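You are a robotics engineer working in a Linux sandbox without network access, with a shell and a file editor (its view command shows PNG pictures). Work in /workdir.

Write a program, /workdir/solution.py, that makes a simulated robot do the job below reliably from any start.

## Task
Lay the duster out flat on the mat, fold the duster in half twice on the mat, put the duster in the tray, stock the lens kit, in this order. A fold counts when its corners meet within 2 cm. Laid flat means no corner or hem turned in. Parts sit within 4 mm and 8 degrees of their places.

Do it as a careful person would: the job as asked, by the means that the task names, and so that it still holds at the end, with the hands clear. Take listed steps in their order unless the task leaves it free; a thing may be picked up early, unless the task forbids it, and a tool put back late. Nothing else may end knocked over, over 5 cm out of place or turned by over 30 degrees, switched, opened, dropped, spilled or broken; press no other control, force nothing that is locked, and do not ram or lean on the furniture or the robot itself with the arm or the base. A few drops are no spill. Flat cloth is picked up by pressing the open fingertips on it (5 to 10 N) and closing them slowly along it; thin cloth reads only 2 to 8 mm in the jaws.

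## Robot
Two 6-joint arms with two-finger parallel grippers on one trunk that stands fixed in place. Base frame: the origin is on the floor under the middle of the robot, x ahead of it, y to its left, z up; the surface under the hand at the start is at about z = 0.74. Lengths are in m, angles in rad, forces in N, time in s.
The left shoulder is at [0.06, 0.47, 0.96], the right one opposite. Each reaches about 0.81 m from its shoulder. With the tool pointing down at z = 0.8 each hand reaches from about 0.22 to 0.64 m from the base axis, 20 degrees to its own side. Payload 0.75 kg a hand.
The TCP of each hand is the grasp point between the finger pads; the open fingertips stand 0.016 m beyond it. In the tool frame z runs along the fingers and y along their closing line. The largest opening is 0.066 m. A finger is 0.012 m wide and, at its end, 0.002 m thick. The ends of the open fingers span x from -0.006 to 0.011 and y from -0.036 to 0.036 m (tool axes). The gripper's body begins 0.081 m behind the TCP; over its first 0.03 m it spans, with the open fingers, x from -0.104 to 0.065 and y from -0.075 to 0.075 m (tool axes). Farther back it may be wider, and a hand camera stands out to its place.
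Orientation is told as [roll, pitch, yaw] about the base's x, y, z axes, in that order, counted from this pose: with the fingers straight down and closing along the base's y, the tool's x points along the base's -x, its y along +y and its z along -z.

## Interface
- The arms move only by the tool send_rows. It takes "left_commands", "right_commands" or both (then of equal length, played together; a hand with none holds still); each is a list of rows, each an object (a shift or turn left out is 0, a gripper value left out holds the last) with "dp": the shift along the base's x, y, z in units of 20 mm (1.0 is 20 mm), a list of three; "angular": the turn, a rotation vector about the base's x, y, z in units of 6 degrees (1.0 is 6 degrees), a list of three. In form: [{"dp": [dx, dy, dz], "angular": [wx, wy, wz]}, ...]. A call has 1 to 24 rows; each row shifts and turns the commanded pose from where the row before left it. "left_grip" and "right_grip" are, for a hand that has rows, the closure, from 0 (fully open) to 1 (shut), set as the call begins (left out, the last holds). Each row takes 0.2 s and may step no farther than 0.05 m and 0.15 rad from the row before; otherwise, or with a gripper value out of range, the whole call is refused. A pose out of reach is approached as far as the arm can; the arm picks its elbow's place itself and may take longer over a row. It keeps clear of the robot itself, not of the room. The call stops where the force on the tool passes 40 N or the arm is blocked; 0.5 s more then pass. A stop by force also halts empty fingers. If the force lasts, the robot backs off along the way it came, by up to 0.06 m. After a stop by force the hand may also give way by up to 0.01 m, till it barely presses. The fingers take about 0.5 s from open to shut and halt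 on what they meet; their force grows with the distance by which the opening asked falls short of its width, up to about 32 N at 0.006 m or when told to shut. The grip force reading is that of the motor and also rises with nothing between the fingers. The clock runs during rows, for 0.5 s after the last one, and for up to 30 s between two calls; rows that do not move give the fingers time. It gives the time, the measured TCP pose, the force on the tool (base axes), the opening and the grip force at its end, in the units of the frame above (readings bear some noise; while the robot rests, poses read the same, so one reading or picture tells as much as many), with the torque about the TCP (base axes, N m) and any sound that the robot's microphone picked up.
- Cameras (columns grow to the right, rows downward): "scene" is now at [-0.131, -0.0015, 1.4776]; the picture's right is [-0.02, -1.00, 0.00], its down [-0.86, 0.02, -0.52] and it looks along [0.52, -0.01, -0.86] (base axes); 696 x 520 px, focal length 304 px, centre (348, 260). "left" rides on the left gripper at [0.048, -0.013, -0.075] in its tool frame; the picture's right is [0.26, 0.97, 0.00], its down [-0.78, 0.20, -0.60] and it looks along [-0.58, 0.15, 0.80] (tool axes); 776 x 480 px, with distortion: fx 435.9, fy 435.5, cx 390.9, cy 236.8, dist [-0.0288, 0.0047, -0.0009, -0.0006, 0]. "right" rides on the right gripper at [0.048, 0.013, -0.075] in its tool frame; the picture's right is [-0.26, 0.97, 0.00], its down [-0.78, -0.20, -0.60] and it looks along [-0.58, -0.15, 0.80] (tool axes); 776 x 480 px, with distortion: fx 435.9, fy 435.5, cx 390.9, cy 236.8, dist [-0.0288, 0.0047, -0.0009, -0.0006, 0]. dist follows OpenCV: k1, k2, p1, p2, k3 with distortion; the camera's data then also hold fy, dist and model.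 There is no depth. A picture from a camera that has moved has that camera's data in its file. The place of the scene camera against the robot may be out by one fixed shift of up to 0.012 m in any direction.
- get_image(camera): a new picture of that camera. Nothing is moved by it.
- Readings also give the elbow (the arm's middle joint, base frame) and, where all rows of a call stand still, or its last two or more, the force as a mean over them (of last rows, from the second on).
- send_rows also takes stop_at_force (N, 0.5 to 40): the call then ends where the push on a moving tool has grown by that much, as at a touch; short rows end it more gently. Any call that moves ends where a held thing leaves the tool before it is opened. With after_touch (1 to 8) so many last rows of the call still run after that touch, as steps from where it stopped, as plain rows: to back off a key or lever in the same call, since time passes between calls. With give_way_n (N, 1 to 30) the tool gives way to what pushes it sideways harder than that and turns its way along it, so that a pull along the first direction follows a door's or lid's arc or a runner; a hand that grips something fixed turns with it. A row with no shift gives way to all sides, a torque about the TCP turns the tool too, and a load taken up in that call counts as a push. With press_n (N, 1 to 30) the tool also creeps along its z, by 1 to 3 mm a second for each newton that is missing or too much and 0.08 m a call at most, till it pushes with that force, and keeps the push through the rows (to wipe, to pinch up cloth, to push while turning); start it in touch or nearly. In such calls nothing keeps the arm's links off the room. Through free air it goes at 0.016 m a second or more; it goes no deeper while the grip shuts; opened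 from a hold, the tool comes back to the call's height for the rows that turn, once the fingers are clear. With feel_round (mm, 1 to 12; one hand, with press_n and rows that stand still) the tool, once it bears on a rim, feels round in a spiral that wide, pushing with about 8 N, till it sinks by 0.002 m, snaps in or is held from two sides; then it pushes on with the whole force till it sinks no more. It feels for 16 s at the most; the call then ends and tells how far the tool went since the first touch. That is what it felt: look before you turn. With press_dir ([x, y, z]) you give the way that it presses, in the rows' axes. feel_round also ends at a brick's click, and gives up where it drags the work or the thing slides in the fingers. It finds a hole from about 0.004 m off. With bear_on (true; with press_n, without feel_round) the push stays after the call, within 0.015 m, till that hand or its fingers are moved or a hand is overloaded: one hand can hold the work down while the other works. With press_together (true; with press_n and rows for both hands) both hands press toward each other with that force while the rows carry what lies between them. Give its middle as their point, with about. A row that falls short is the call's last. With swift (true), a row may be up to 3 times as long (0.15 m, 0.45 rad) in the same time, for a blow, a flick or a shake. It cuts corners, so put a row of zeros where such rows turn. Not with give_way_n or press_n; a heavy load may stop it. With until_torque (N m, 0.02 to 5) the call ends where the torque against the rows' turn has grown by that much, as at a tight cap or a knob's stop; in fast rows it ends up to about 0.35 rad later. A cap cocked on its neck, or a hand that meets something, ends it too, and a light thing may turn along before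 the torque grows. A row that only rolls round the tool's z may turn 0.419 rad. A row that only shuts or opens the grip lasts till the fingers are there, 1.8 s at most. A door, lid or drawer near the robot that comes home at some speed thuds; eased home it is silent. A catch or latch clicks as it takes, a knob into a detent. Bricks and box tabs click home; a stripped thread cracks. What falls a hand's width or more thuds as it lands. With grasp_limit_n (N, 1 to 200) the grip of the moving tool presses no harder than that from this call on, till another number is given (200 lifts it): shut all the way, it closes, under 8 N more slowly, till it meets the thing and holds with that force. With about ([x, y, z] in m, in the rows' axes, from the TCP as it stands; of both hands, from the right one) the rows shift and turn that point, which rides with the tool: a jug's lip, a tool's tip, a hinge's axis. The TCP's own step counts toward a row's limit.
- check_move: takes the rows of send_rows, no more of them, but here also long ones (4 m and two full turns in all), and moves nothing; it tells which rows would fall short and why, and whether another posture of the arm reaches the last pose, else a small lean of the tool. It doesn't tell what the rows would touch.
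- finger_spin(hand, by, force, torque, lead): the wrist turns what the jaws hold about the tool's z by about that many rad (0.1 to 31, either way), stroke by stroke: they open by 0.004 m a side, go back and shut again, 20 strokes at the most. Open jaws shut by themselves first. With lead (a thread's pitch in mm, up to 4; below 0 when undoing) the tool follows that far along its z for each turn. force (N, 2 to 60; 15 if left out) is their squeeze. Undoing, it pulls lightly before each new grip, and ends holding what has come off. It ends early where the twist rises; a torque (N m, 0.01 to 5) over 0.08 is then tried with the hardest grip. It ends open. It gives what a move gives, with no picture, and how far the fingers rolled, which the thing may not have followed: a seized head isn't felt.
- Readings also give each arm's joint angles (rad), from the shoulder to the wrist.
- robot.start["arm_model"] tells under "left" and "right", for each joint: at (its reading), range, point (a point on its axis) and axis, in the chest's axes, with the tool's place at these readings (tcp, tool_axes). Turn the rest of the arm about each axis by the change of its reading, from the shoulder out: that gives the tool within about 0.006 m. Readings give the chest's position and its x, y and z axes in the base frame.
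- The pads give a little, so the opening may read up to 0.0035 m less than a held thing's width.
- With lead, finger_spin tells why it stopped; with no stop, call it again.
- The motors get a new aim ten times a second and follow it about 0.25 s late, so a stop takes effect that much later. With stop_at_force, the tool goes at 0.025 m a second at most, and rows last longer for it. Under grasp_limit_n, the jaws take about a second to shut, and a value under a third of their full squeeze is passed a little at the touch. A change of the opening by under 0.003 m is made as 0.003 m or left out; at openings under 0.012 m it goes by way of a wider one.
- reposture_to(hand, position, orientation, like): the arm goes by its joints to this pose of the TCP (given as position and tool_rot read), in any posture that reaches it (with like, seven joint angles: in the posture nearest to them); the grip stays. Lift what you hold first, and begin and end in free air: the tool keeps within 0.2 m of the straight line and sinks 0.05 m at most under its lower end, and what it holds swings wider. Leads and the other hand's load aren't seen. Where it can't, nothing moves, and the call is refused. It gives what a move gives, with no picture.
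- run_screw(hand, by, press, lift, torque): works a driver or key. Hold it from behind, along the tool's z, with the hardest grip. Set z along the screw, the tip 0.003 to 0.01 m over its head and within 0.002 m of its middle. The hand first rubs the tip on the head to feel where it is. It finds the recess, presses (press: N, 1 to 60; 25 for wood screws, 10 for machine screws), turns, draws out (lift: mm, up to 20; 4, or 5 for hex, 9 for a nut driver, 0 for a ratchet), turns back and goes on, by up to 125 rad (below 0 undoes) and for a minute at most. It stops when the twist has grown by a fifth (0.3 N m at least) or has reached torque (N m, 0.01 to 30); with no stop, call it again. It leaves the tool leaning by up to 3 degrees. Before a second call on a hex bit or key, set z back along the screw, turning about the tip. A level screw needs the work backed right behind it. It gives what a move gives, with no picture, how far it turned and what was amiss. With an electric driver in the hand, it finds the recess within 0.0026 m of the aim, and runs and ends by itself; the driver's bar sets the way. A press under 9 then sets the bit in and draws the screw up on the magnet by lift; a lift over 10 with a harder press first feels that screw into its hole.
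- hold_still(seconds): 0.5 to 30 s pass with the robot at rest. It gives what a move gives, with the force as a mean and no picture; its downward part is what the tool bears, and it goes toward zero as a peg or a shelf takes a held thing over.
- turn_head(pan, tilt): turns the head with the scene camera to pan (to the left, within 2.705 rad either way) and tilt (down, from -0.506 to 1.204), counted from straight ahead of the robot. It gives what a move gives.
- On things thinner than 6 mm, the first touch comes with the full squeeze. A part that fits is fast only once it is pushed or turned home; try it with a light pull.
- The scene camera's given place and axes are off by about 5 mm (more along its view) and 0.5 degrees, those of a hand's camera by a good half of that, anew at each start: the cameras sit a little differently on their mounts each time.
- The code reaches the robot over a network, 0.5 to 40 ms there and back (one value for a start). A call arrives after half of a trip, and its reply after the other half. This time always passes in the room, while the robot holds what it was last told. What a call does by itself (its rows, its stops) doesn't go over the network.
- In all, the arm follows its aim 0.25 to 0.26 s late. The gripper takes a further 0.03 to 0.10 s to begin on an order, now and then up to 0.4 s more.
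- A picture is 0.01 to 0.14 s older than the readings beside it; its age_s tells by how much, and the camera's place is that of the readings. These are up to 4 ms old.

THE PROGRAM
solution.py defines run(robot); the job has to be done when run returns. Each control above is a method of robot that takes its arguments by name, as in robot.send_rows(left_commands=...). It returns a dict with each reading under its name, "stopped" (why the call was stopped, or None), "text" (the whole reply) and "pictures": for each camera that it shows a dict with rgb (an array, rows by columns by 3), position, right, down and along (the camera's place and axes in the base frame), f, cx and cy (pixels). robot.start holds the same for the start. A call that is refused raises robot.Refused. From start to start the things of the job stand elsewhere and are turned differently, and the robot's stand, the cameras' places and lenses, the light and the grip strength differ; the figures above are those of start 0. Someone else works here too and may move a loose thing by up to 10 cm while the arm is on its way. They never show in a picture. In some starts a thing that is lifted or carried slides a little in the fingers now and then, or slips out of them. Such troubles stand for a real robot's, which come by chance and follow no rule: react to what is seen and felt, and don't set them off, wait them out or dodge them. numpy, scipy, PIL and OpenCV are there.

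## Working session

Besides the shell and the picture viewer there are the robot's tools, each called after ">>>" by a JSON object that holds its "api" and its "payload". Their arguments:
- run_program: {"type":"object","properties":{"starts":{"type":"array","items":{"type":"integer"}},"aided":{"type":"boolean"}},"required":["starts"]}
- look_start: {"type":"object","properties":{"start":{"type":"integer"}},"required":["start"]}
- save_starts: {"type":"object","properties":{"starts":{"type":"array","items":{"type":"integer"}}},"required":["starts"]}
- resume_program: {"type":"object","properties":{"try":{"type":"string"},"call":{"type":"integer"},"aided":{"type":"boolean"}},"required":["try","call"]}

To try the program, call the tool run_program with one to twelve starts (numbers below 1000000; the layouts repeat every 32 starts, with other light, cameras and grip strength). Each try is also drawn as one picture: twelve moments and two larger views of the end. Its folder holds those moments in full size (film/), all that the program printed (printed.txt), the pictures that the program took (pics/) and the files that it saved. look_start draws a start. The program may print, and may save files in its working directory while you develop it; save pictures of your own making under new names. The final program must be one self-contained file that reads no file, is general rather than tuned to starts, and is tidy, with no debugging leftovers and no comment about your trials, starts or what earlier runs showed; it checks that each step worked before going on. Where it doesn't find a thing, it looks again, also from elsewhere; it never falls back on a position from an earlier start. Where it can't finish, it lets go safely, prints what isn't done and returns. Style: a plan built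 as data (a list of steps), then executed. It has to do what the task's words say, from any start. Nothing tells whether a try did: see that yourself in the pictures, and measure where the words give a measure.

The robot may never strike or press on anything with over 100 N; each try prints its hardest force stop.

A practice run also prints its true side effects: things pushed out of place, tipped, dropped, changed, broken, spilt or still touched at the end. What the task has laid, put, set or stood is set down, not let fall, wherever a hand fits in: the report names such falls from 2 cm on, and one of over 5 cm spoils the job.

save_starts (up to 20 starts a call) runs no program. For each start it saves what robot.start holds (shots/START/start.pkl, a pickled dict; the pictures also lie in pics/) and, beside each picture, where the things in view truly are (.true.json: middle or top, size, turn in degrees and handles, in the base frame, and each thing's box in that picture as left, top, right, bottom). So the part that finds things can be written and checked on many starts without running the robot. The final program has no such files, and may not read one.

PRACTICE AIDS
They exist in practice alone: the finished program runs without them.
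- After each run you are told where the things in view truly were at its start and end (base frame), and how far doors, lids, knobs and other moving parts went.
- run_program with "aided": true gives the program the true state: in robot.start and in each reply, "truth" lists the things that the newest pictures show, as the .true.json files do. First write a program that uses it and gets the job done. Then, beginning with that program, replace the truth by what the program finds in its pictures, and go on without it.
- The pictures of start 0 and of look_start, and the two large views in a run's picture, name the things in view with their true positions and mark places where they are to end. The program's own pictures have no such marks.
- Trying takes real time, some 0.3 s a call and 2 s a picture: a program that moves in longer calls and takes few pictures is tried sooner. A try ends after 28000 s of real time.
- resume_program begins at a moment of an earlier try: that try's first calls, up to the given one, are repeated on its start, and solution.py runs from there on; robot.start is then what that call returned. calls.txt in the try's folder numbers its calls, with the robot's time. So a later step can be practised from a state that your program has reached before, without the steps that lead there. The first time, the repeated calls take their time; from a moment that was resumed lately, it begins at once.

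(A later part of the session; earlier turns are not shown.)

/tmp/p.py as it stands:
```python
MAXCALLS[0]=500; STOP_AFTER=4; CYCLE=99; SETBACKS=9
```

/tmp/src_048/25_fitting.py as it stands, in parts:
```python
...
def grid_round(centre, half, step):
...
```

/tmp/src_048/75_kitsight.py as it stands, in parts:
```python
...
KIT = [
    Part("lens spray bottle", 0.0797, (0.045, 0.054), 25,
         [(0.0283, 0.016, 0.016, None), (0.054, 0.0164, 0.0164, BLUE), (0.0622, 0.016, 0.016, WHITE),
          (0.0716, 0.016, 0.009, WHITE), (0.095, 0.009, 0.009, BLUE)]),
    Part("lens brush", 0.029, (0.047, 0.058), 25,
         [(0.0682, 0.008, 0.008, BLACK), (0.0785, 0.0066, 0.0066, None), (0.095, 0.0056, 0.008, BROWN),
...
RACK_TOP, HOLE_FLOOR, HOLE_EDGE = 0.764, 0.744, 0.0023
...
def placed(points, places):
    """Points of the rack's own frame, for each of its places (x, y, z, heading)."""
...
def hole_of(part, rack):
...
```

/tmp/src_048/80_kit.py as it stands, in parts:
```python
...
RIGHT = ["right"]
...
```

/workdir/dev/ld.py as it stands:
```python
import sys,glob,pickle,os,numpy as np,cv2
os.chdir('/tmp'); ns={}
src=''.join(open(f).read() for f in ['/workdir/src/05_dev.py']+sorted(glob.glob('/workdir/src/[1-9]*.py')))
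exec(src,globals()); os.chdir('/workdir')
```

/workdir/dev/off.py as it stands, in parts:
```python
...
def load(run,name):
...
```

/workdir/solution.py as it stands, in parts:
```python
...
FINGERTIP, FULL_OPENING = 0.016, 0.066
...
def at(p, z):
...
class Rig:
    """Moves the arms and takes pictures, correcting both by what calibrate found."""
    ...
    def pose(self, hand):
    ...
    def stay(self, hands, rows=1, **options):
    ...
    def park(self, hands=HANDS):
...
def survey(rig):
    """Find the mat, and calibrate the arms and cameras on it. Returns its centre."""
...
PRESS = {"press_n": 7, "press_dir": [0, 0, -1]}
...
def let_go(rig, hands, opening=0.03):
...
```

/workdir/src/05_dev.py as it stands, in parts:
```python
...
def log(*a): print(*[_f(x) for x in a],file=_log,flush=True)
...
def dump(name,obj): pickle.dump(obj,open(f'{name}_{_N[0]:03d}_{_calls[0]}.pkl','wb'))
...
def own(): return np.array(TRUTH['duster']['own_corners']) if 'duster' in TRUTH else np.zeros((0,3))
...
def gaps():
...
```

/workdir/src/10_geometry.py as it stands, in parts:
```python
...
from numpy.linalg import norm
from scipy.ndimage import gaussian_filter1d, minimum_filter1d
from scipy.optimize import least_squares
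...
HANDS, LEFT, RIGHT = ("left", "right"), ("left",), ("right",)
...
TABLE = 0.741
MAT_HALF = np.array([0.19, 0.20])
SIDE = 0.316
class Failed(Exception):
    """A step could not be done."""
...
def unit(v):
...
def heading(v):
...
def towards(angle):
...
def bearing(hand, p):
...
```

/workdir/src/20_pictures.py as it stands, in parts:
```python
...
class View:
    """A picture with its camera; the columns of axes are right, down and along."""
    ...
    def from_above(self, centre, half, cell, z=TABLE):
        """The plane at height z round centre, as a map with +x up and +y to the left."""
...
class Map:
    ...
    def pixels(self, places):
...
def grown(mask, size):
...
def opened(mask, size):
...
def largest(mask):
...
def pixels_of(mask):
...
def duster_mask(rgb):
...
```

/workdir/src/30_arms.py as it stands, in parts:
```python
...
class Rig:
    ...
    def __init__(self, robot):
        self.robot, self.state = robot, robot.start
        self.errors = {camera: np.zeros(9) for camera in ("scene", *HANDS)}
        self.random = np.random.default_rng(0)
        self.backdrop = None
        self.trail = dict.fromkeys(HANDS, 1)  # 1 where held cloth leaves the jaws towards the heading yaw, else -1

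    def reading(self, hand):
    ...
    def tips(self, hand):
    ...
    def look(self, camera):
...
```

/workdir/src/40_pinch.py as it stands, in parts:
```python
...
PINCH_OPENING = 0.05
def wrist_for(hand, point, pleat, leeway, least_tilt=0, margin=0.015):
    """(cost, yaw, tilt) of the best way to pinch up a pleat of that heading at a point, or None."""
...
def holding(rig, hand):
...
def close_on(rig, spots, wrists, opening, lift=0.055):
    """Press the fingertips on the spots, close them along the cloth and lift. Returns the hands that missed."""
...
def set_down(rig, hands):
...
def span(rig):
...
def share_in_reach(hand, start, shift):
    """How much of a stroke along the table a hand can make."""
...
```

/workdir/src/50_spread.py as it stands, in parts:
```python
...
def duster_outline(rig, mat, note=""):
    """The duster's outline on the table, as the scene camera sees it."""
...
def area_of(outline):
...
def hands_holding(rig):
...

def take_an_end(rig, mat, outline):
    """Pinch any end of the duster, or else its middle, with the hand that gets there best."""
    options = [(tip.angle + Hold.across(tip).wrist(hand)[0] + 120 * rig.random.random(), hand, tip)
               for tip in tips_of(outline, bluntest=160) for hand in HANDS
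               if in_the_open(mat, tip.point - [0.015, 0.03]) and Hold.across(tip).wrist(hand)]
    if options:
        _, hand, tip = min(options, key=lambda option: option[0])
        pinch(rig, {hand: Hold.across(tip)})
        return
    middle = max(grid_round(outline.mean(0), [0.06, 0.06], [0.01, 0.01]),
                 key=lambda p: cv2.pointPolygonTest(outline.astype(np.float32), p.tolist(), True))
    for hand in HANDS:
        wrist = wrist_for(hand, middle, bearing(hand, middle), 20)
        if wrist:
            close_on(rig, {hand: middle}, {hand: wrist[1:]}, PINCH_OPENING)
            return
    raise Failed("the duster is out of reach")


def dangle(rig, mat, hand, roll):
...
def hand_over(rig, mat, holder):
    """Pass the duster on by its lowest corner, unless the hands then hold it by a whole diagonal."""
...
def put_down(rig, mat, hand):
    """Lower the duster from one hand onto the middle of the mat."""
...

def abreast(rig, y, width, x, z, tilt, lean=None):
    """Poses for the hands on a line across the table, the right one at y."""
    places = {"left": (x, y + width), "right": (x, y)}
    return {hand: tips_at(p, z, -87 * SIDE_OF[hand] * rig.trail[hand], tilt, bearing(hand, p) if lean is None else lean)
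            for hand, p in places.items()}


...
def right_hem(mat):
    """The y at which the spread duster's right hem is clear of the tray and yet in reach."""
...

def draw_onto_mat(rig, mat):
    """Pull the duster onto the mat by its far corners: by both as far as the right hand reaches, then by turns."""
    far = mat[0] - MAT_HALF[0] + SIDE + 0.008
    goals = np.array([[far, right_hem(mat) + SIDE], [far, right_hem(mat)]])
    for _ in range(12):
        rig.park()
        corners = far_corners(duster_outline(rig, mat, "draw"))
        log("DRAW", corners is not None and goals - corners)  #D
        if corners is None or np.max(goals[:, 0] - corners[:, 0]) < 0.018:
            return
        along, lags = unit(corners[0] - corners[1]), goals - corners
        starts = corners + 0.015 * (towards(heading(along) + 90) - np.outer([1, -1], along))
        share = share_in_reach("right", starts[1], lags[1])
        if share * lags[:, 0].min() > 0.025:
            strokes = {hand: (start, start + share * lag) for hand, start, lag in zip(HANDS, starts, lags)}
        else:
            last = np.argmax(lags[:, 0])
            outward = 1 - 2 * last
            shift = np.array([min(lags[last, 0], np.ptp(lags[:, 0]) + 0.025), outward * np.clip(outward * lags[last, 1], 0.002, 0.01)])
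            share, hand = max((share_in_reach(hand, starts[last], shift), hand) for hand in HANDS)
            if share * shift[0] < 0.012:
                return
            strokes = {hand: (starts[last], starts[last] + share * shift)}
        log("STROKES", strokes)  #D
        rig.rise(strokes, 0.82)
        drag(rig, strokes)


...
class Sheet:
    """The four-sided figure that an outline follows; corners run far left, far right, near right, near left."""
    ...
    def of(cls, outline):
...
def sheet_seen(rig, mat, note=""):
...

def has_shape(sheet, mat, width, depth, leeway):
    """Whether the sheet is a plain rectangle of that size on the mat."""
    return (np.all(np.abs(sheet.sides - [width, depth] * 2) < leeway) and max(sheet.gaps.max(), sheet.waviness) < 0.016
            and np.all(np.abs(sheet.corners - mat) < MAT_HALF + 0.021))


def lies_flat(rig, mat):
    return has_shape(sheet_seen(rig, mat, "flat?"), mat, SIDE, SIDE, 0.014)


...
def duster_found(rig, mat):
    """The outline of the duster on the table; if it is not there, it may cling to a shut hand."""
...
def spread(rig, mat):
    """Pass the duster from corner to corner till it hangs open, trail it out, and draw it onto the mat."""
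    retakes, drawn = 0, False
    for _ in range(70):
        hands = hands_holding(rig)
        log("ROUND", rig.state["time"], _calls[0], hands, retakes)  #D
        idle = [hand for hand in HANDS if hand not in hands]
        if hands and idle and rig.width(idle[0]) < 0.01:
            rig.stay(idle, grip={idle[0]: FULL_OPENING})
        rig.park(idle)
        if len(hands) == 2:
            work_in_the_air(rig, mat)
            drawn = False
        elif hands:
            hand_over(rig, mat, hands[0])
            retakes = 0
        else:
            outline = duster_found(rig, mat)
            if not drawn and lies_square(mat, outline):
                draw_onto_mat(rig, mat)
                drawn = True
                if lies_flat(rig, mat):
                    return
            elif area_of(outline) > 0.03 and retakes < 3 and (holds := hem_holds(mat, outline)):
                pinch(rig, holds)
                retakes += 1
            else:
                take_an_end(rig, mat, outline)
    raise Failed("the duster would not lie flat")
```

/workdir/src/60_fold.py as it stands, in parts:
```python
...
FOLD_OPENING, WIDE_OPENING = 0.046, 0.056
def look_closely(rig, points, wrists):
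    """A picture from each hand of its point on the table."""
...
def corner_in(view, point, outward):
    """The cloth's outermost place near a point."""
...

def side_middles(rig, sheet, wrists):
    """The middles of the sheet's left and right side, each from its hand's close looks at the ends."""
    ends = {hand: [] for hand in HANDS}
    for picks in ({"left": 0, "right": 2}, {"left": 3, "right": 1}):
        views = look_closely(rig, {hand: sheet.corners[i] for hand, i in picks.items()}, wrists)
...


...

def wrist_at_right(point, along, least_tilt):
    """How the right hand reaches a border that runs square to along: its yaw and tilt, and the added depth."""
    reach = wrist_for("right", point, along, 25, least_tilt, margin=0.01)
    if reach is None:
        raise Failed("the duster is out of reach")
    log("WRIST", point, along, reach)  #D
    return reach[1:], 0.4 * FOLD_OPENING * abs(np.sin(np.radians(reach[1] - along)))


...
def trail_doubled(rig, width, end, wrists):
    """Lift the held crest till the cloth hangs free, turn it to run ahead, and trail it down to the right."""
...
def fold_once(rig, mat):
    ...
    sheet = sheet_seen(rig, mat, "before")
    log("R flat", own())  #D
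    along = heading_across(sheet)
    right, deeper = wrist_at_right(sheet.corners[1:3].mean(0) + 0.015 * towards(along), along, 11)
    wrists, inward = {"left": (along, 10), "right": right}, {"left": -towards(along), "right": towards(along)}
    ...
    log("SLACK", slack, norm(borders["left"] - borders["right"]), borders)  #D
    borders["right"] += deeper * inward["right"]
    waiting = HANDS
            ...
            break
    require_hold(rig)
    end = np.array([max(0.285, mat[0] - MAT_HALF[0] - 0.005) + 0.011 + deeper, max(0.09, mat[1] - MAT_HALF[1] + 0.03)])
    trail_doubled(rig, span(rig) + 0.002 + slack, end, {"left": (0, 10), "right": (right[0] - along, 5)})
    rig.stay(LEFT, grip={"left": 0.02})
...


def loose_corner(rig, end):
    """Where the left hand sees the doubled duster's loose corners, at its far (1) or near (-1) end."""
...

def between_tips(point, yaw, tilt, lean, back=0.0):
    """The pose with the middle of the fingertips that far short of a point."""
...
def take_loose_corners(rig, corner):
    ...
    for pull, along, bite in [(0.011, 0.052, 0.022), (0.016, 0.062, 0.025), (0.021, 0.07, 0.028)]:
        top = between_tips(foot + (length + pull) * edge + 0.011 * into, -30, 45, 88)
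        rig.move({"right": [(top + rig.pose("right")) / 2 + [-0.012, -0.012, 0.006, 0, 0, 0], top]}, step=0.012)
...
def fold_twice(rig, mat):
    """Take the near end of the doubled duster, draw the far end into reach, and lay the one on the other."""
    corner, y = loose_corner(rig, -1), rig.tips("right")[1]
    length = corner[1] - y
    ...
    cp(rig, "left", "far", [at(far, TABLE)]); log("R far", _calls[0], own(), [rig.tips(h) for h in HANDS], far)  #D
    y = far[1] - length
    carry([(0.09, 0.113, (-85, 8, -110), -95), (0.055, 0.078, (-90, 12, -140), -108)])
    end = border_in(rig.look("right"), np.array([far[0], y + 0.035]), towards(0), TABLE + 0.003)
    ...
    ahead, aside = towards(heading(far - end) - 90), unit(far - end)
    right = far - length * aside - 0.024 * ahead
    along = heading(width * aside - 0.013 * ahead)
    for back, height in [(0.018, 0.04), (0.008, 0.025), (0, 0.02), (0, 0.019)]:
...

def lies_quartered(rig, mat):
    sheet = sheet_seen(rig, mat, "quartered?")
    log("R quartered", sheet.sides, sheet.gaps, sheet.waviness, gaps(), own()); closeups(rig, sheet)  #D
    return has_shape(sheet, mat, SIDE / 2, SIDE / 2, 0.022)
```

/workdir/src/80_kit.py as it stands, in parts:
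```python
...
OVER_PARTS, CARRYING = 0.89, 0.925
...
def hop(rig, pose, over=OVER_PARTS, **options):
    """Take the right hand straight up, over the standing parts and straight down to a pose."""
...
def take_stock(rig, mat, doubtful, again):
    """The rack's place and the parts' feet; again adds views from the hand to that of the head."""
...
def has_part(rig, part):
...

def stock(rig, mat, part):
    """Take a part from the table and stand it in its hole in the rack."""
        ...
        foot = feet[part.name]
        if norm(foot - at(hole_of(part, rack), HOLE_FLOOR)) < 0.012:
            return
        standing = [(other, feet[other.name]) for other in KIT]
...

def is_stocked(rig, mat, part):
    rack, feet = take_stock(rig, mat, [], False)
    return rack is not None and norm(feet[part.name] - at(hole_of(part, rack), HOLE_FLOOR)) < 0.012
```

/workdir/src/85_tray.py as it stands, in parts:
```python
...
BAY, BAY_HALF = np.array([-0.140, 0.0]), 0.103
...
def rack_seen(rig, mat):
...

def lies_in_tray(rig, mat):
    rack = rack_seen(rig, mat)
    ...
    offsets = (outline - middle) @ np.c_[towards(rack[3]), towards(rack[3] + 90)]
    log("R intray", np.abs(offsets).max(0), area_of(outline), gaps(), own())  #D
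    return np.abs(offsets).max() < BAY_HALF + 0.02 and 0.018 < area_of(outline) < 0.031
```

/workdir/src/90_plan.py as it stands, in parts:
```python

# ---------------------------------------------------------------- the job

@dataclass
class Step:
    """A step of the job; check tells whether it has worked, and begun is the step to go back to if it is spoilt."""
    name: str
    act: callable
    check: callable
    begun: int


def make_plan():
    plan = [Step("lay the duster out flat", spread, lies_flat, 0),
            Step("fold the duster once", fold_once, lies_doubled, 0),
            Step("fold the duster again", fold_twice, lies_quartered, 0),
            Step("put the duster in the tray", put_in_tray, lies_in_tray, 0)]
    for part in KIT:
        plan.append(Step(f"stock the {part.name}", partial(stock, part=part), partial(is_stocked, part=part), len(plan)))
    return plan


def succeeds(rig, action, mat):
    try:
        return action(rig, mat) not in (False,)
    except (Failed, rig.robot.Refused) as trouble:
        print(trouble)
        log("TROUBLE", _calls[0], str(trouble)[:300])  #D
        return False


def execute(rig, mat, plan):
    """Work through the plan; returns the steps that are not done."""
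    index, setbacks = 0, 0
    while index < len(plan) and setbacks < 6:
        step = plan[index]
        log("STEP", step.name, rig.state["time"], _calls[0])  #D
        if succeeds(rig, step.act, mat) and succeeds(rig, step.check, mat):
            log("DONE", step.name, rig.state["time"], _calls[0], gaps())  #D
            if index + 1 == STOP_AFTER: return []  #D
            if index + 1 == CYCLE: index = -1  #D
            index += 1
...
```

View /workdir/pics/a.png

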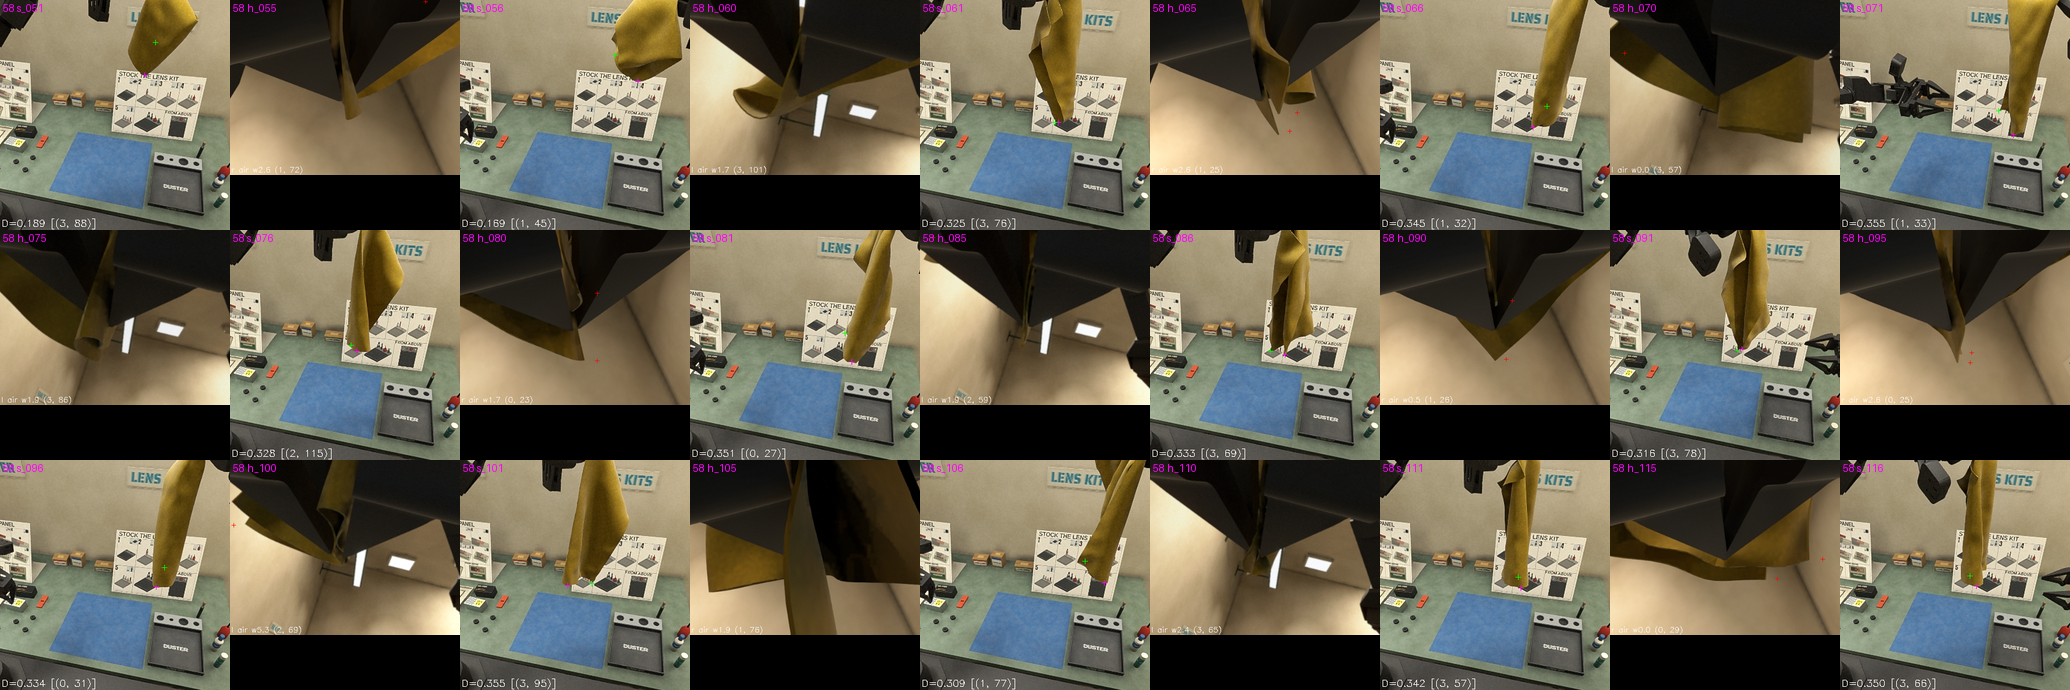

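```bash
cd /workdir; python3 - <<'E'
import re
def sub(p,*pairs):
    s=open(p).read()
    for a,b in pairs:
        assert s.count(a)==1,(p,a,s.count(a)); s=s.replace(a,b)
    open(p,'w').write(s)
sub('src/10_geometry.py',("import gaussian_filter1d, minimum","import gaussian_filter1d, gaussian_laplace, minimum"))
sub('src/30_arms.py',("        self.backdrop = None\n","        self.backdrop = None\n        self.layered = False  # whether the duster may lie in layers that cling together\n"))
sub('src/50_spread.py',
('''def take_an_end(rig, mat, outline):''','''def take_the_middle(rig, outline, opening):
    """Pinch up the duster far from its outline; with a narrow opening, its top layer only."""
    middle = max(grid_round(outline.mean(0), [0.06, 0.06], [0.01, 0.01]),
                 key=lambda p: cv2.pointPolygonTest(outline.astype(np.float32), p.tolist(), True))
    middle += rig.random.uniform(-0.008, 0.008, 2)
    options = [(wrist, hand) for hand in HANDS if (wrist := wrist_for(hand, middle, bearing(hand, middle), 20))]
    if not options:
        raise Failed("the duster is out of reach")
    wrist, hand = min(options)
    close_on(rig, {hand: middle}, {hand: wrist[1:]}, opening)


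def take_an_end(rig, mat, outline):'''),
('''        return
    middle = max(grid_round(outline.mean(0), [0.06, 0.06], [0.01, 0.01]),
                 key=lambda p: cv2.pointPolygonTest(outline.astype(np.float32), p.tolist(), True))
    for hand in HANDS:
        wrist = wrist_for(hand, middle, bearing(hand, middle), 20)
        if wrist:
            close_on(rig, {hand: middle}, {hand: wrist[1:]}, PINCH_OPENING)
            return
    raise Failed("the duster is out of reach")
''','''    else:
        take_the_middle(rig, outline, PINCH_OPENING)
'''),
('''def draw_onto_mat(rig, mat):''','''def next_strokes(corners, lags):
    """The strokes that bring the far corners on by their lags, or the whole duster aside; empty if none helps."""
    along = unit(corners[0] - corners[1])
    back = towards(heading(along) + 90)
    starts = corners + 0.015 * (back - np.outer([1, -1], along))
    share = share_in_reach("right", starts[1], lags[1])
    if share * lags[:, 0].min() > 0.025:
        return {hand: (start, start + share * lag) for hand, start, lag in zip(HANDS, starts, lags)}
    options = []
    if lags[:, 0].max() > 0.018:
        last = np.argmax(lags[:, 0])
        outward = 1 - 2 * last
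        options.append((starts[last], np.array([min(lags[last, 0], np.ptp(lags[:, 0]) + 0.025),
                                                outward * np.clip(outward * lags[last, 1], 0.002, 0.01)])))
    aside = lags[:, 1].mean() - SIDE / 2 * back[1]
    if abs(aside) > 0.015:
        options.append((starts[int(aside < 0)] + (SIDE / 2 - 0.015) * back, np.array([0, aside])))
    for start, shift in options:
        share, hand = max((share_in_reach(hand, start, shift), hand) for hand in HANDS)
        if share * np.abs(shift).max() > 0.012:
            return {hand: (start, start + share * shift)}
    return {}


def draw_onto_mat(rig, mat):'''),
('''    retakes, drawn = 0, False
''','''    retakes, passes, drawn = 0, 0, False
    if rig.layered and hands_holding(rig):
        set_down(rig, hands_holding(rig))
'''),
('''            drawn = False
        elif hands:
            hand_over(rig, mat, hands[0])
            retakes = 0
        else:
            outline = duster_found(rig, mat)
            if not drawn and''','''            passes, drawn = 0, False
        elif hands and passes > 3:
            put_down(rig, mat, hands[0])
            rig.layered = True
        elif hands:
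            hand_over(rig, mat, hands[0])
            retakes, passes = 0, passes + 1
        else:
            outline, passes = duster_found(rig, mat), 0
            if rig.layered:
                take_the_middle(rig, outline, rig.random.uniform(0.03, 0.038))
                rig.layered = not hands_holding(rig) and rig.random.random() < 0.7
            elif not drawn and'''))
s=open('src/50_spread.py').read()
a=s.index("        if corners is None or np.max(goals[:, 0] - corners[:, 0]) < 0.018:"); b=s.index('        log("STROKES", strokes)')
s=s[:a]+'''        strokes = corners is not None and next_strokes(corners, goals - corners)
        if not strokes:
            return
'''+s[b:]
open('src/50_spread.py','w').write(s)
sub('src/60_fold.py',
('''def side_middles(''','''def stagger(view, corner, outward):
    """How far apart the layers' corners are round the outermost: those in the outline, and those where seams meet."""
    chart = view.from_above(corner - 0.02 * unit(outward), 0.045, 0.0005, TABLE + 0.003)
    cloth = largest(opened(duster_mask(chart.rgb), 3))
    seams = np.clip(gaussian_laplace(np.log(chart.rgb[..., :2].mean(2) + 12), 1.8), 0, 0.006)
    seams = cv2.dilate(seams, np.ones((3, 3))) * grown(cloth, 9)

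    def seam_runs(way):
        line = cv2.line(np.zeros((81, 81)), (40, 40), (40 - 36 * towards(way)[::-1]).round().astype(int).tolist(), 1)
        return cv2.filter2D(seams, -1, line / line.sum()) > 0.0048

    meeting = grown(cloth, 3)
    for side in (135, -135):
        meeting &= np.any([seam_runs(heading(outward) + side + off) for off in range(-25, 26, 5)], axis=0)
    inner = chart.places(cv2.connectedComponentsWithStats(grown(meeting, 3).astype(np.uint8))[3][1:])
    places = chart.places(pixels_of(cloth))
    outer = places[np.argmax(places @ towards(heading(outward) + np.array([-24, 24])), axis=0)]
    corners = np.vstack([outer, inner[norm(inner - corner, axis=1) < 0.035]])
    save("q", chart.rgb, chart.pixels(corners), f"{norm(corners[:, None] - corners, axis=2).max() * 1000:.0f} {gaps() and gaps()[0]}"); dump("stag", (view.rgb, view.position, view.axes, view.lens, view.distortion, corner, outward, own()))  #D
    return norm(corners[:, None] - corners, axis=2).max()


def loose_corners(rig, hand, point, outward, wrist):
    """The outermost of the loose corners near a point, and their stagger, from a close look."""
    view = look_closely(rig, {hand: point - 0.014 * unit(outward)}, {hand: wrist})[hand]
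    corner = corner_in(view, point, outward)
    return corner, stagger(view, corner, outward)


def side_middles('''),
('''    borders["right"] += deeper * inward["right"]''','''    borders["right"] += (deeper - 0.004) * inward["right"]'''),
('''mat[0] - MAT_HALF[0] - 0.005) + 0.011 + deeper''','''mat[0] - MAT_HALF[0] - 0.005) + 0.008 + deeper'''),
('''    trail_doubled(rig, span(rig) + 0.002''','''    rig.layered = True
    trail_doubled(rig, span(rig) + 0.002'''),
('''edge + 0.011 * into''','''edge + 0.009 * into'''),
('''- 0.024 * ahead''','''- 0.020 * ahead'''),('''aside - 0.013 * ahead''','''aside - 0.017 * ahead'''),
('''corner, y = loose_corner(rig, -1), rig''','''corner, y = end_corners(rig, -1)[0], rig'''),
('''    y = far[1] - length
''','''    if stagger(view, far, np.array([1.0, 1.0])) > 0.026:
        raise Failed("the duster's layers have parted")
    y = far[1] - length
'''))
s=open('src/60_fold.py').read()
a=s.index("def loose_corner(rig, end)"); b=s.index("def between_tips")
s=s[:a]+'''def end_corners(rig, end):
    """The loose corners at the doubled duster's far (1) or near (-1) end."""
    guess = rig.tips("right")[:2] + [0.149 + end * SIDE / 2, 0.14]
    return loose_corners(rig, "left", guess, np.array([end, 1.0]), (-90, 10))


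def lies_doubled(rig, mat):
    """Whether the loose corners meet at both ends, and lie where those of one exact half would."""
    if not holding(rig, "right"):
        return False
    (far, far_stagger), (near, near_stagger) = (end_corners(rig, end) for end in (1, -1))
    widths = np.array([far[1], near[1]]) - rig.tips("right")[1]
    log("R doubled", _calls[0], own(), gaps(), far, near, rig.tips("right"), "seen", np.round([far_stagger * 1000, near_stagger * 1000, (norm(far - near) - SIDE) * 1000, *widths * 1000]).astype(int).tolist())  #D
    return max(far_stagger, near_stagger) < 0.022 and abs(norm(far - near) - SIDE) < 0.016 and np.all(np.abs(widths - 0.135) < 0.02)


'''+s[b:]
a=s.index('def lies_quartered')
s=s[:a]+'''def lies_quartered(rig, mat):
    """Whether the duster lies as a square of half its side, with its four corners together."""
    sheet = sheet_seen(rig, mat, "quartered?")
    log("R shape", sheet.sides, sheet.gaps, sheet.waviness)  #D
    if not has_shape(sheet, mat, SIDE / 2, 0.026, 0.02):
        return False
    apart = loose_corners(rig, "left", sheet.corners[0], sheet.corners[0] - sheet.corners[2], (-125, 25))[1]
    log("R quartered", apart, gaps(), own())  #D
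    return apart < 0.02
'''
open('src/60_fold.py','w').write(s)
sub('src/50_spread.py',('''def has_shape(sheet, mat, width, depth, leeway):
    """Whether the sheet is a plain rectangle of that size on the mat."""
    return (np.all(np.abs(sheet.sides - [width, depth] * 2) < leeway) and max(sheet.gaps.max(), sheet.waviness) < 0.016''','''def is_square(sheet, mat, side, leeway, unevenness):
    """Whether the sheet is a plain square of that size on the mat."""
    return (np.all(np.abs(sheet.sides - side) < leeway) and max(sheet.gaps.max(), sheet.waviness) < unevenness'''),
('has_shape(sheet_seen(rig, mat, "flat?"), mat, SIDE, SIDE, 0.014)','is_square(sheet_seen(rig, mat, "flat?"), mat, SIDE, 0.014, 0.016)'))
sub('src/60_fold.py',('has_shape(','is_square('))
s=open('src/85_tray.py').read()
a=s.index('    log("R intray"')
s=s[:a]+'''    log("R bay", np.abs(offsets).max(0), area_of(outline))  #D
    if np.abs(offsets).max() > BAY_HALF + 0.02 or not 0.018 < area_of(outline) < 0.034:
        return False
    corners = Sheet.of(outline).corners
    apart = loose_corners(rig, "right", corners[3], corners[3] - corners[1], (-45, 0))[1]
    log("R intray", apart, gaps(), own())  #D
    return apart < 0.026
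'''
open('src/85_tray.py','w').write(s)
E
cat > /tmp/k3.py <<'E'
exec(open('/workdir/dev/ld.py').read())
save=dump=lambda *a,**k:None
import json
items=[(f,View(*v),g,e,c,t) for f,v,g,e,c,t in pickle.load(open('/tmp/items.pkl','rb'))]
res={}
for f,v,g,e,c,t in items:
    o=np.array([e,1.])
    ch=v.from_above(g-0.02*unit(o),0.04,0.0005,TABLE+0.002); pl=ch.places(pixels_of(largest(opened(duster_mask(ch.rgb),3)))); g=pl[np.argmax(pl@o)]
    near=c[np.linalg.norm(c[:,:2]-g,axis=1)<0.07]
    if t=='far': near=near[near[:,2]<0.77]
    res.setdefault(t,[]).append((round(np.linalg.norm(near[:,None]-near,axis=2).max()*1000),round(stagger(v,g,o)*1000)))
for t,r in res.items(): print(t,sorted(r))
for name,m in dict(A=(0.463,0.089),B=(0.463,0.189),C=(0.513,0.089),E=(0.513,0.239),F=(0.463,0.289)).items():
    m=np.array(m); print(name,[(d,(lambda w:w and np.round(w[1:]).tolist())(wrist_for('right',np.array([m[0]-0.19+0.008+0.158,right_hem(m)+d+0.015]),90,25,11,margin=0.01))) for d in (0,0.008,0.016,0.024)])
L={}
for f in glob.glob('shots/*/**/*scene*.true.json',recursive=True):
    t=json.load(open(f)); t=t if isinstance(t,list) else t.get('things',t)
    for x in t:
        if x['name']=='tray' and 'top' in x: L.setdefault(tuple(np.round(np.add(x['top'][:2],[0.06,0.325]),3).tolist()),set()).add(int(f.split('/')[1])%32)
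print(L)
E
python3 /tmp/k3.py
```

```text
loose [(2, 4), (3, 1), (4, 4), (5, 3), (5, 5), (5, 5), (6, 7), (6, 8), (7, 2), (7, 3), (7, 10), (8, 8), (8, 9), (9, 8), (10, 9), (11, 4), (11, 7), (12, 14), (15, 1), (16, 1), (17, 13), (17, 15), (33, 34)]
far [(4, 1), (5, 0), (5, 1), (5, 6), (8, 2), (11, 1), (13, 1), (15, 1), (23, 17), (24, 24), (62, 58)]
close0 [(7, 8), (9, 4), (14, 18), (15, 17), (16, 6), (17, 2), (18, 16), (24, 16), (24, 26), (28, 12), (34, 18), (34, 24), (35, 36), (42, 42)]
close1 [(7, 7), (9, 11), (14, 17), (15, 16), (16, 18), (17, 16), (18, 16), (24, 17), (24, 35), (28, 13), (34, 32), (34, 37), (35, 36), (42, 42)]
A [(0, [90.0, 11.0]), (0.008, [90.0, 11.0]), (0.016, [90.0, 11.0]), (0.024, [90.0, 11.0])]
B [(0, [90.0, 14.0]), (0.008, [90.0, 17.0]), (0.016, [90.0, 20.0]), (0.024, [90.0, 23.0])]
C [(0, [90.0, 11.0]), (0.008, [90.0, 11.0]), (0.016, [90.0, 11.0]), (0.024, [90.0, 14.0])]
E [(0, [75.0, 41.0]), (0.008, [70.0, 41.0]), (0.016, [65.0, 41.0]), (0.024, None)]
F [(0, [70.0, 41.0]), (0.008, None), (0.016, None), (0.024, None)]
{(0.463, 0.089): {0, 3, 7, 11, 16, 17, 25, 29}, (0.463, 0.139): {12, 21, 23}, (0.513, 0.239): {8}, (0.463, 0.189): {1, 4, 5, 6, 10, 13, 14, 15, 18, 19, 20, 22, 26, 27, 28}, (0.513, 0.089): {24, 9, 2, 31}, (0.463, 0.289): {30}}
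```

```bash
cd /workdir; cat > dev/sub.py <<'E'
def sub(p,*pairs):
    s=open(p).read()
    for a,b in pairs:
        assert s.count(a)==1,(p,a,s.count(a)); s=s.replace(a,b)
    open(p,'w').write(s)
E
python3 - <<'E'
exec(open('dev/sub.py').read())
sub('src/50_spread.py',
('''    if abs(aside) > 0.015:
''','''    if abs(aside) > (0.007 if aside < 0 and corners[1, 1] > 0.06 else 0.015):
'''),
('''        if share * np.abs(shift).max() > 0.012:''','''        if share * shift[0] > 0.012 or share * abs(shift[1]) > 0.005 and not shift[0]:'''),
('''    if rig.layered and hands_holding(rig):
        set_down(rig, hands_holding(rig))
''','''    if rig.layered:
        empty_hands(rig, mat)
'''),
('''def abreast(''','''def empty_hands(rig, mat):
    """Put down the duster if it is held."""
    hands = hands_holding(rig)
    if any(rig.tips(hand)[2] > 0.95 for hand in hands):
        for hand in hands[1:]:
            let_go(rig, [hand], FULL_OPENING)
            rig.park([hand])
        put_down(rig, mat, hands[0])
    elif hands:
        set_down(rig, hands)


def abreast('''))
sub('src/60_fold.py',
('''    rig.layered = True
    trail''','''    trail'''),
('''    log("R flat", own())  #D
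''','''    log("R flat", own())  #D
    rig.layered = True
'''),
('''    reach = wrist_for("right", point, along, 25, least_tilt, margin=0.01)
    if reach is None:
        raise Failed("the duster is out of reach")
    log("WRIST", point, along, reach)  #D
    return reach[1:], 0.4 * FOLD_OPENING * abs(np.sin(np.radians(reach[1] - along)))
''','''    for spare in (0.01, 0.005, 0.0, -0.005, -0.01):
        reach = wrist_for("right", point + spare * towards(bearing("right", point)), along, 25, 11, margin=0.0)
        if reach:
            log("WRIST", point, along, reach, spare)  #D
            return reach[1:], 0.4 * FOLD_OPENING * abs(np.sin(np.radians(reach[1] - along)))
    raise Failed("the duster is out of reach")
'''),('def wrist_at_right(point, along, least_tilt)','def wrist_at_right(point, along)'),('towards(along), along, 11)','towards(along), along)'),
('return apart < 0.02\n','return apart < 0.0195\n'))
s=open('src/85_tray.py').read()
a=s.index('def lies_in_tray')
s=s[:a]+'''def outline_in_bay(rig, mat):
    """The duster's outline if it lies within the tray's bay and has a quarter's size; else None."""
    rack = rack_seen(rig, mat)
    middle = placed(BAY[None], rack)[0, 0, :2]
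    outline = duster_outline(rig, middle, "in tray?")
    offsets = (outline - middle) @ np.c_[towards(rack[3]), towards(rack[3] + 90)]
    log("R bay", np.abs(offsets).max(0), area_of(outline))  #D
    return outline if np.abs(offsets).max() < BAY_HALF + 0.02 and 0.018 < area_of(outline) < 0.034 else None


def lies_in_tray(rig, mat):
    """Whether the duster lies in the tray with its corners still together."""
    outline = outline_in_bay(rig, mat)
    if outline is None:
        return False
    corners = Sheet.of(outline).corners
    apart = loose_corners(rig, "right", corners[3], corners[3] - corners[1], (-45, 0))[1]
    log("R intray", apart, gaps(), own())  #D
    return apart < 0.026
'''
open('src/85_tray.py','w').write(s)
open('src/90_plan.py','w').write('''

# ---------------------------------------------------------------- the job

@dataclass
class Step:
    """A step of the job. check tells whether act has worked; begun is the step to go back to if the work is spoilt."""
    name: str
    act: callable
    check: callable
    begun: int


def make_plan():
    plan = [Step("lay the duster out flat", spread, lies_flat, 0),
            Step("fold the duster once", fold_once, lies_doubled, 0),
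            Step("fold the duster again", fold_twice, lies_quartered, 0),
            Step("put the duster in the tray", put_in_tray, lies_in_tray, 0)]
    first = len(plan)
    for count, part in enumerate(KIT, 1):
        plan.append(Step(f"stock the {part.name}", partial(stock, part=part), partial(are_stocked, parts=KIT[:count]), first))
    return plan


def succeeds(rig, action, *arguments):
    """Whether an action runs to its end, and a check comes out true."""
    try:
        outcome = action(rig, *arguments)
    except (Failed, rig.robot.Refused, ValueError, cv2.error, np.linalg.LinAlgError) as trouble:
        print(trouble)
        log("TROUBLE", _calls[0], str(trouble)[:300], "" if isinstance(trouble, Failed) else traceback.format_exc())  #D
        return False
    return outcome is None or bool(outcome)


def execute(rig, mat, plan, setbacks=12):
    """Work through the plan, and return the steps that are not done.

    A step that fails is tried once more if the step before it still holds; otherwise the work is begun anew.
    """
    index, repeated = 0, False
    while index < len(plan) and setbacks:
        step = plan[index]
        log("STEP", step.name, rig.state["time"], _calls[0])  #D
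        if succeeds(rig, step.act, mat) and succeeds(rig, step.check, mat):
            log("DONE", step.name, rig.state["time"], _calls[0], gaps())  #D
            if index + 1 == STOP_AFTER: return []  #D
            if index + 1 == CYCLE: index = -1  #D
            index, repeated = index + 1, False
            continue
        print("did not work:", step.name)
        log("FAILED", step.name, rig.state["time"], _calls[0], gaps())  #D
        setbacks -= 1
        repeated = (index > step.begun and not repeated and not hands_holding(rig)
                    and succeeds(rig, plan[index - 1].check, mat))
        index = index if repeated else step.begun
    return plan[index:]


def clear_hands(rig, mat):
    """Set down on the mat whatever is still held, and take the hands away."""
    if any(has_part(rig, part) for part in KIT):
        hop(rig, np.r_[mat - [0.1, 0.14], TABLE + 0.1, rig.pose("right")[3:]], CARRYING)
        rig.stay(RIGHT, rows=24, **PRESS)
        let_go(rig, RIGHT, FULL_OPENING)
    empty_hands(rig, mat)
    rig.park()


def run(robot):
    rig, plan = Rig(robot), make_plan()
    try:
        mat = survey(rig)
        log("CAL", mat.tolist(), {k: v.round(5).tolist() for k, v in rig.errors.items()}); pickle.dump((mat, rig.errors), open("cal.pkl", "wb"))  #D
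        plan = execute(rig, mat, plan)
        if not plan and outline_in_bay(rig, mat) is None:
            print("not done: the duster no longer lies in the tray")
        clear_hands(rig, mat)
    except (Failed, robot.Refused) as trouble:
        print(trouble)
    for step in plan:
        print("not done:", step.name)
''')
sub('src/80_kit.py',('''def is_stocked(rig, mat, part):
    rack, feet = take_stock(rig, mat, [], False)
    return rack is not None and norm(feet[part.name] - at(hole_of(part, rack), HOLE_FLOOR)) < 0.012''','''def are_stocked(rig, mat, parts):
    rack, feet = take_stock(rig, mat, [], False)
    return rack is not None and all(in_its_hole(part, feet[part.name], rack) for part in parts)'''),
('''        if norm(foot - at(hole_of(part, rack), HOLE_FLOOR)) < 0.012:
''','''        if in_its_hole(part, foot, rack):
'''),
('''def stock(rig, mat, part):''','''def in_its_hole(part, foot, rack):
    return norm(foot - at(hole_of(part, rack), HOLE_FLOOR)) < 0.012


def stock(rig, mat, part):'''))
E
echo "MAXCALLS[0]=420; STOP_AFTER=99; CYCLE=4" > /tmp/p.py; ./build.sh /tmp/p.py; python3 -m pyflakes solution.py 2>&1 | head; sed -n 1,40p src/75_kitsight.py; grep -n "def find_parts" -A42 src/75_kitsight.py
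```

```text
built
python3.13: No module named pyflakes


# ---------------------------------------------------------------- seeing the lens kit

@dataclass
class Part:
    """A round part, made of bands (top, radius at the bottom, radius at the top, colour) from its foot up.

    hole is the place of its hole, to the left of the rack's middle; it is held at one of the heights grips,
    with the force squeeze.
    """
    name: str
    hole: float
    grips: tuple
    squeeze: float
    bands: list

    @property
    def radius(self):
        return self.bands[0][1]

    @property
    def height(self):
        return self.bands[-1][0]

    def slices(self, spacing):
        """Rows of (height, radius, slope, band), about that far apart."""
        rows, bottom = [], 0
        for band, (top, lower, upper, _) in enumerate(self.bands):
            count = max(1, round((top - bottom) / spacing))
            rows += [(bottom + share * (top - bottom), lower + share * (upper - lower), (upper - lower) / (top - bottom), band)
                     for share in (np.arange(count) + 0.5) / count]
            bottom = top
        return np.array(rows)


WHITE, BLUE, BLACK, BROWN = (200, 190, 165), (38, 57, 76), (25, 26, 20), (95, 70, 45)
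RED, TEAL = (135, 38, 28), (31, 63, 53)
KIT = [
    Part("lens spray bottle", 0.0797, (0.045, 0.054), 25,
162:def find_parts(views, rack, doubtful=()):
163-    """The likeliest foot of every part, on the table or in its hole; doubtful holds (part, foot) found wrong."""
164-    feet = grid_round([0.53, rack[1] - 0.13, TABLE], [0.29, 0.27, 0], [0.004, 0.003, 1])
165-    ahead, aside = ((feet[:, :2] - rack[:2]) @ np.c_[towards(rack[3]), towards(rack[3] + 90)]).T
166-    feet = feet[(ahead > RACK_HALF[0]) | (aside < -RACK_HALF[1]) | (ahead < -0.04)]
167-    found = {}
168-    for part in sorted(KIT, key=lambda part: -part.radius):
169-        places = np.vstack([grid_round(at(hole_of(part, rack), HOLE_FLOOR), [0.008, 0.006, 0], [0.004, 0.003, 1]), feet])
170-        taken = list(found.values()) + [foot for name, foot in doubtful if name == part.name]
171-        places = places[np.all([norm(places - foot, axis=1) > 0.028 for foot in taken + [np.zeros(3)]], axis=0)]
172-        scores = sum(np.maximum(colour_match(view, part, places), 0) for view in views)
173-        found[part.name] = places[np.argmax(scores)]
174-        log("PART", part.name, found[part.name], scores.max(), TRUTH.get(part.name, {}).get("centre"))  #D
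175-    return found
```

```bash
cd /workdir && cat build.sh && cat /tmp/p.py && wc -l src/* solution.py
```

```text
#!/bin/bash
# usage: build.sh [extra files] : development build
cd /workdir; cat src/05_dev.py src/[1-9]*.py "$@" > solution.py; echo; echo 'run = dev(run)' >> solution.py; python3 -m py_compile solution.py && echo built
MAXCALLS[0]=420; STOP_AFTER=99; CYCLE=4
    83 src/05_dev.py
   135 src/10_geometry.py
   161 src/20_pictures.py
    54 src/25_fitting.py
   202 src/30_arms.py
   279 src/40_pinch.py
   476 src/50_spread.py
   270 src/60_fold.py
   175 src/75_kitsight.py
   254 src/80_kit.py
    59 src/85_tray.py
    82 src/90_plan.py
  2232 solution.py
  4462 total
```

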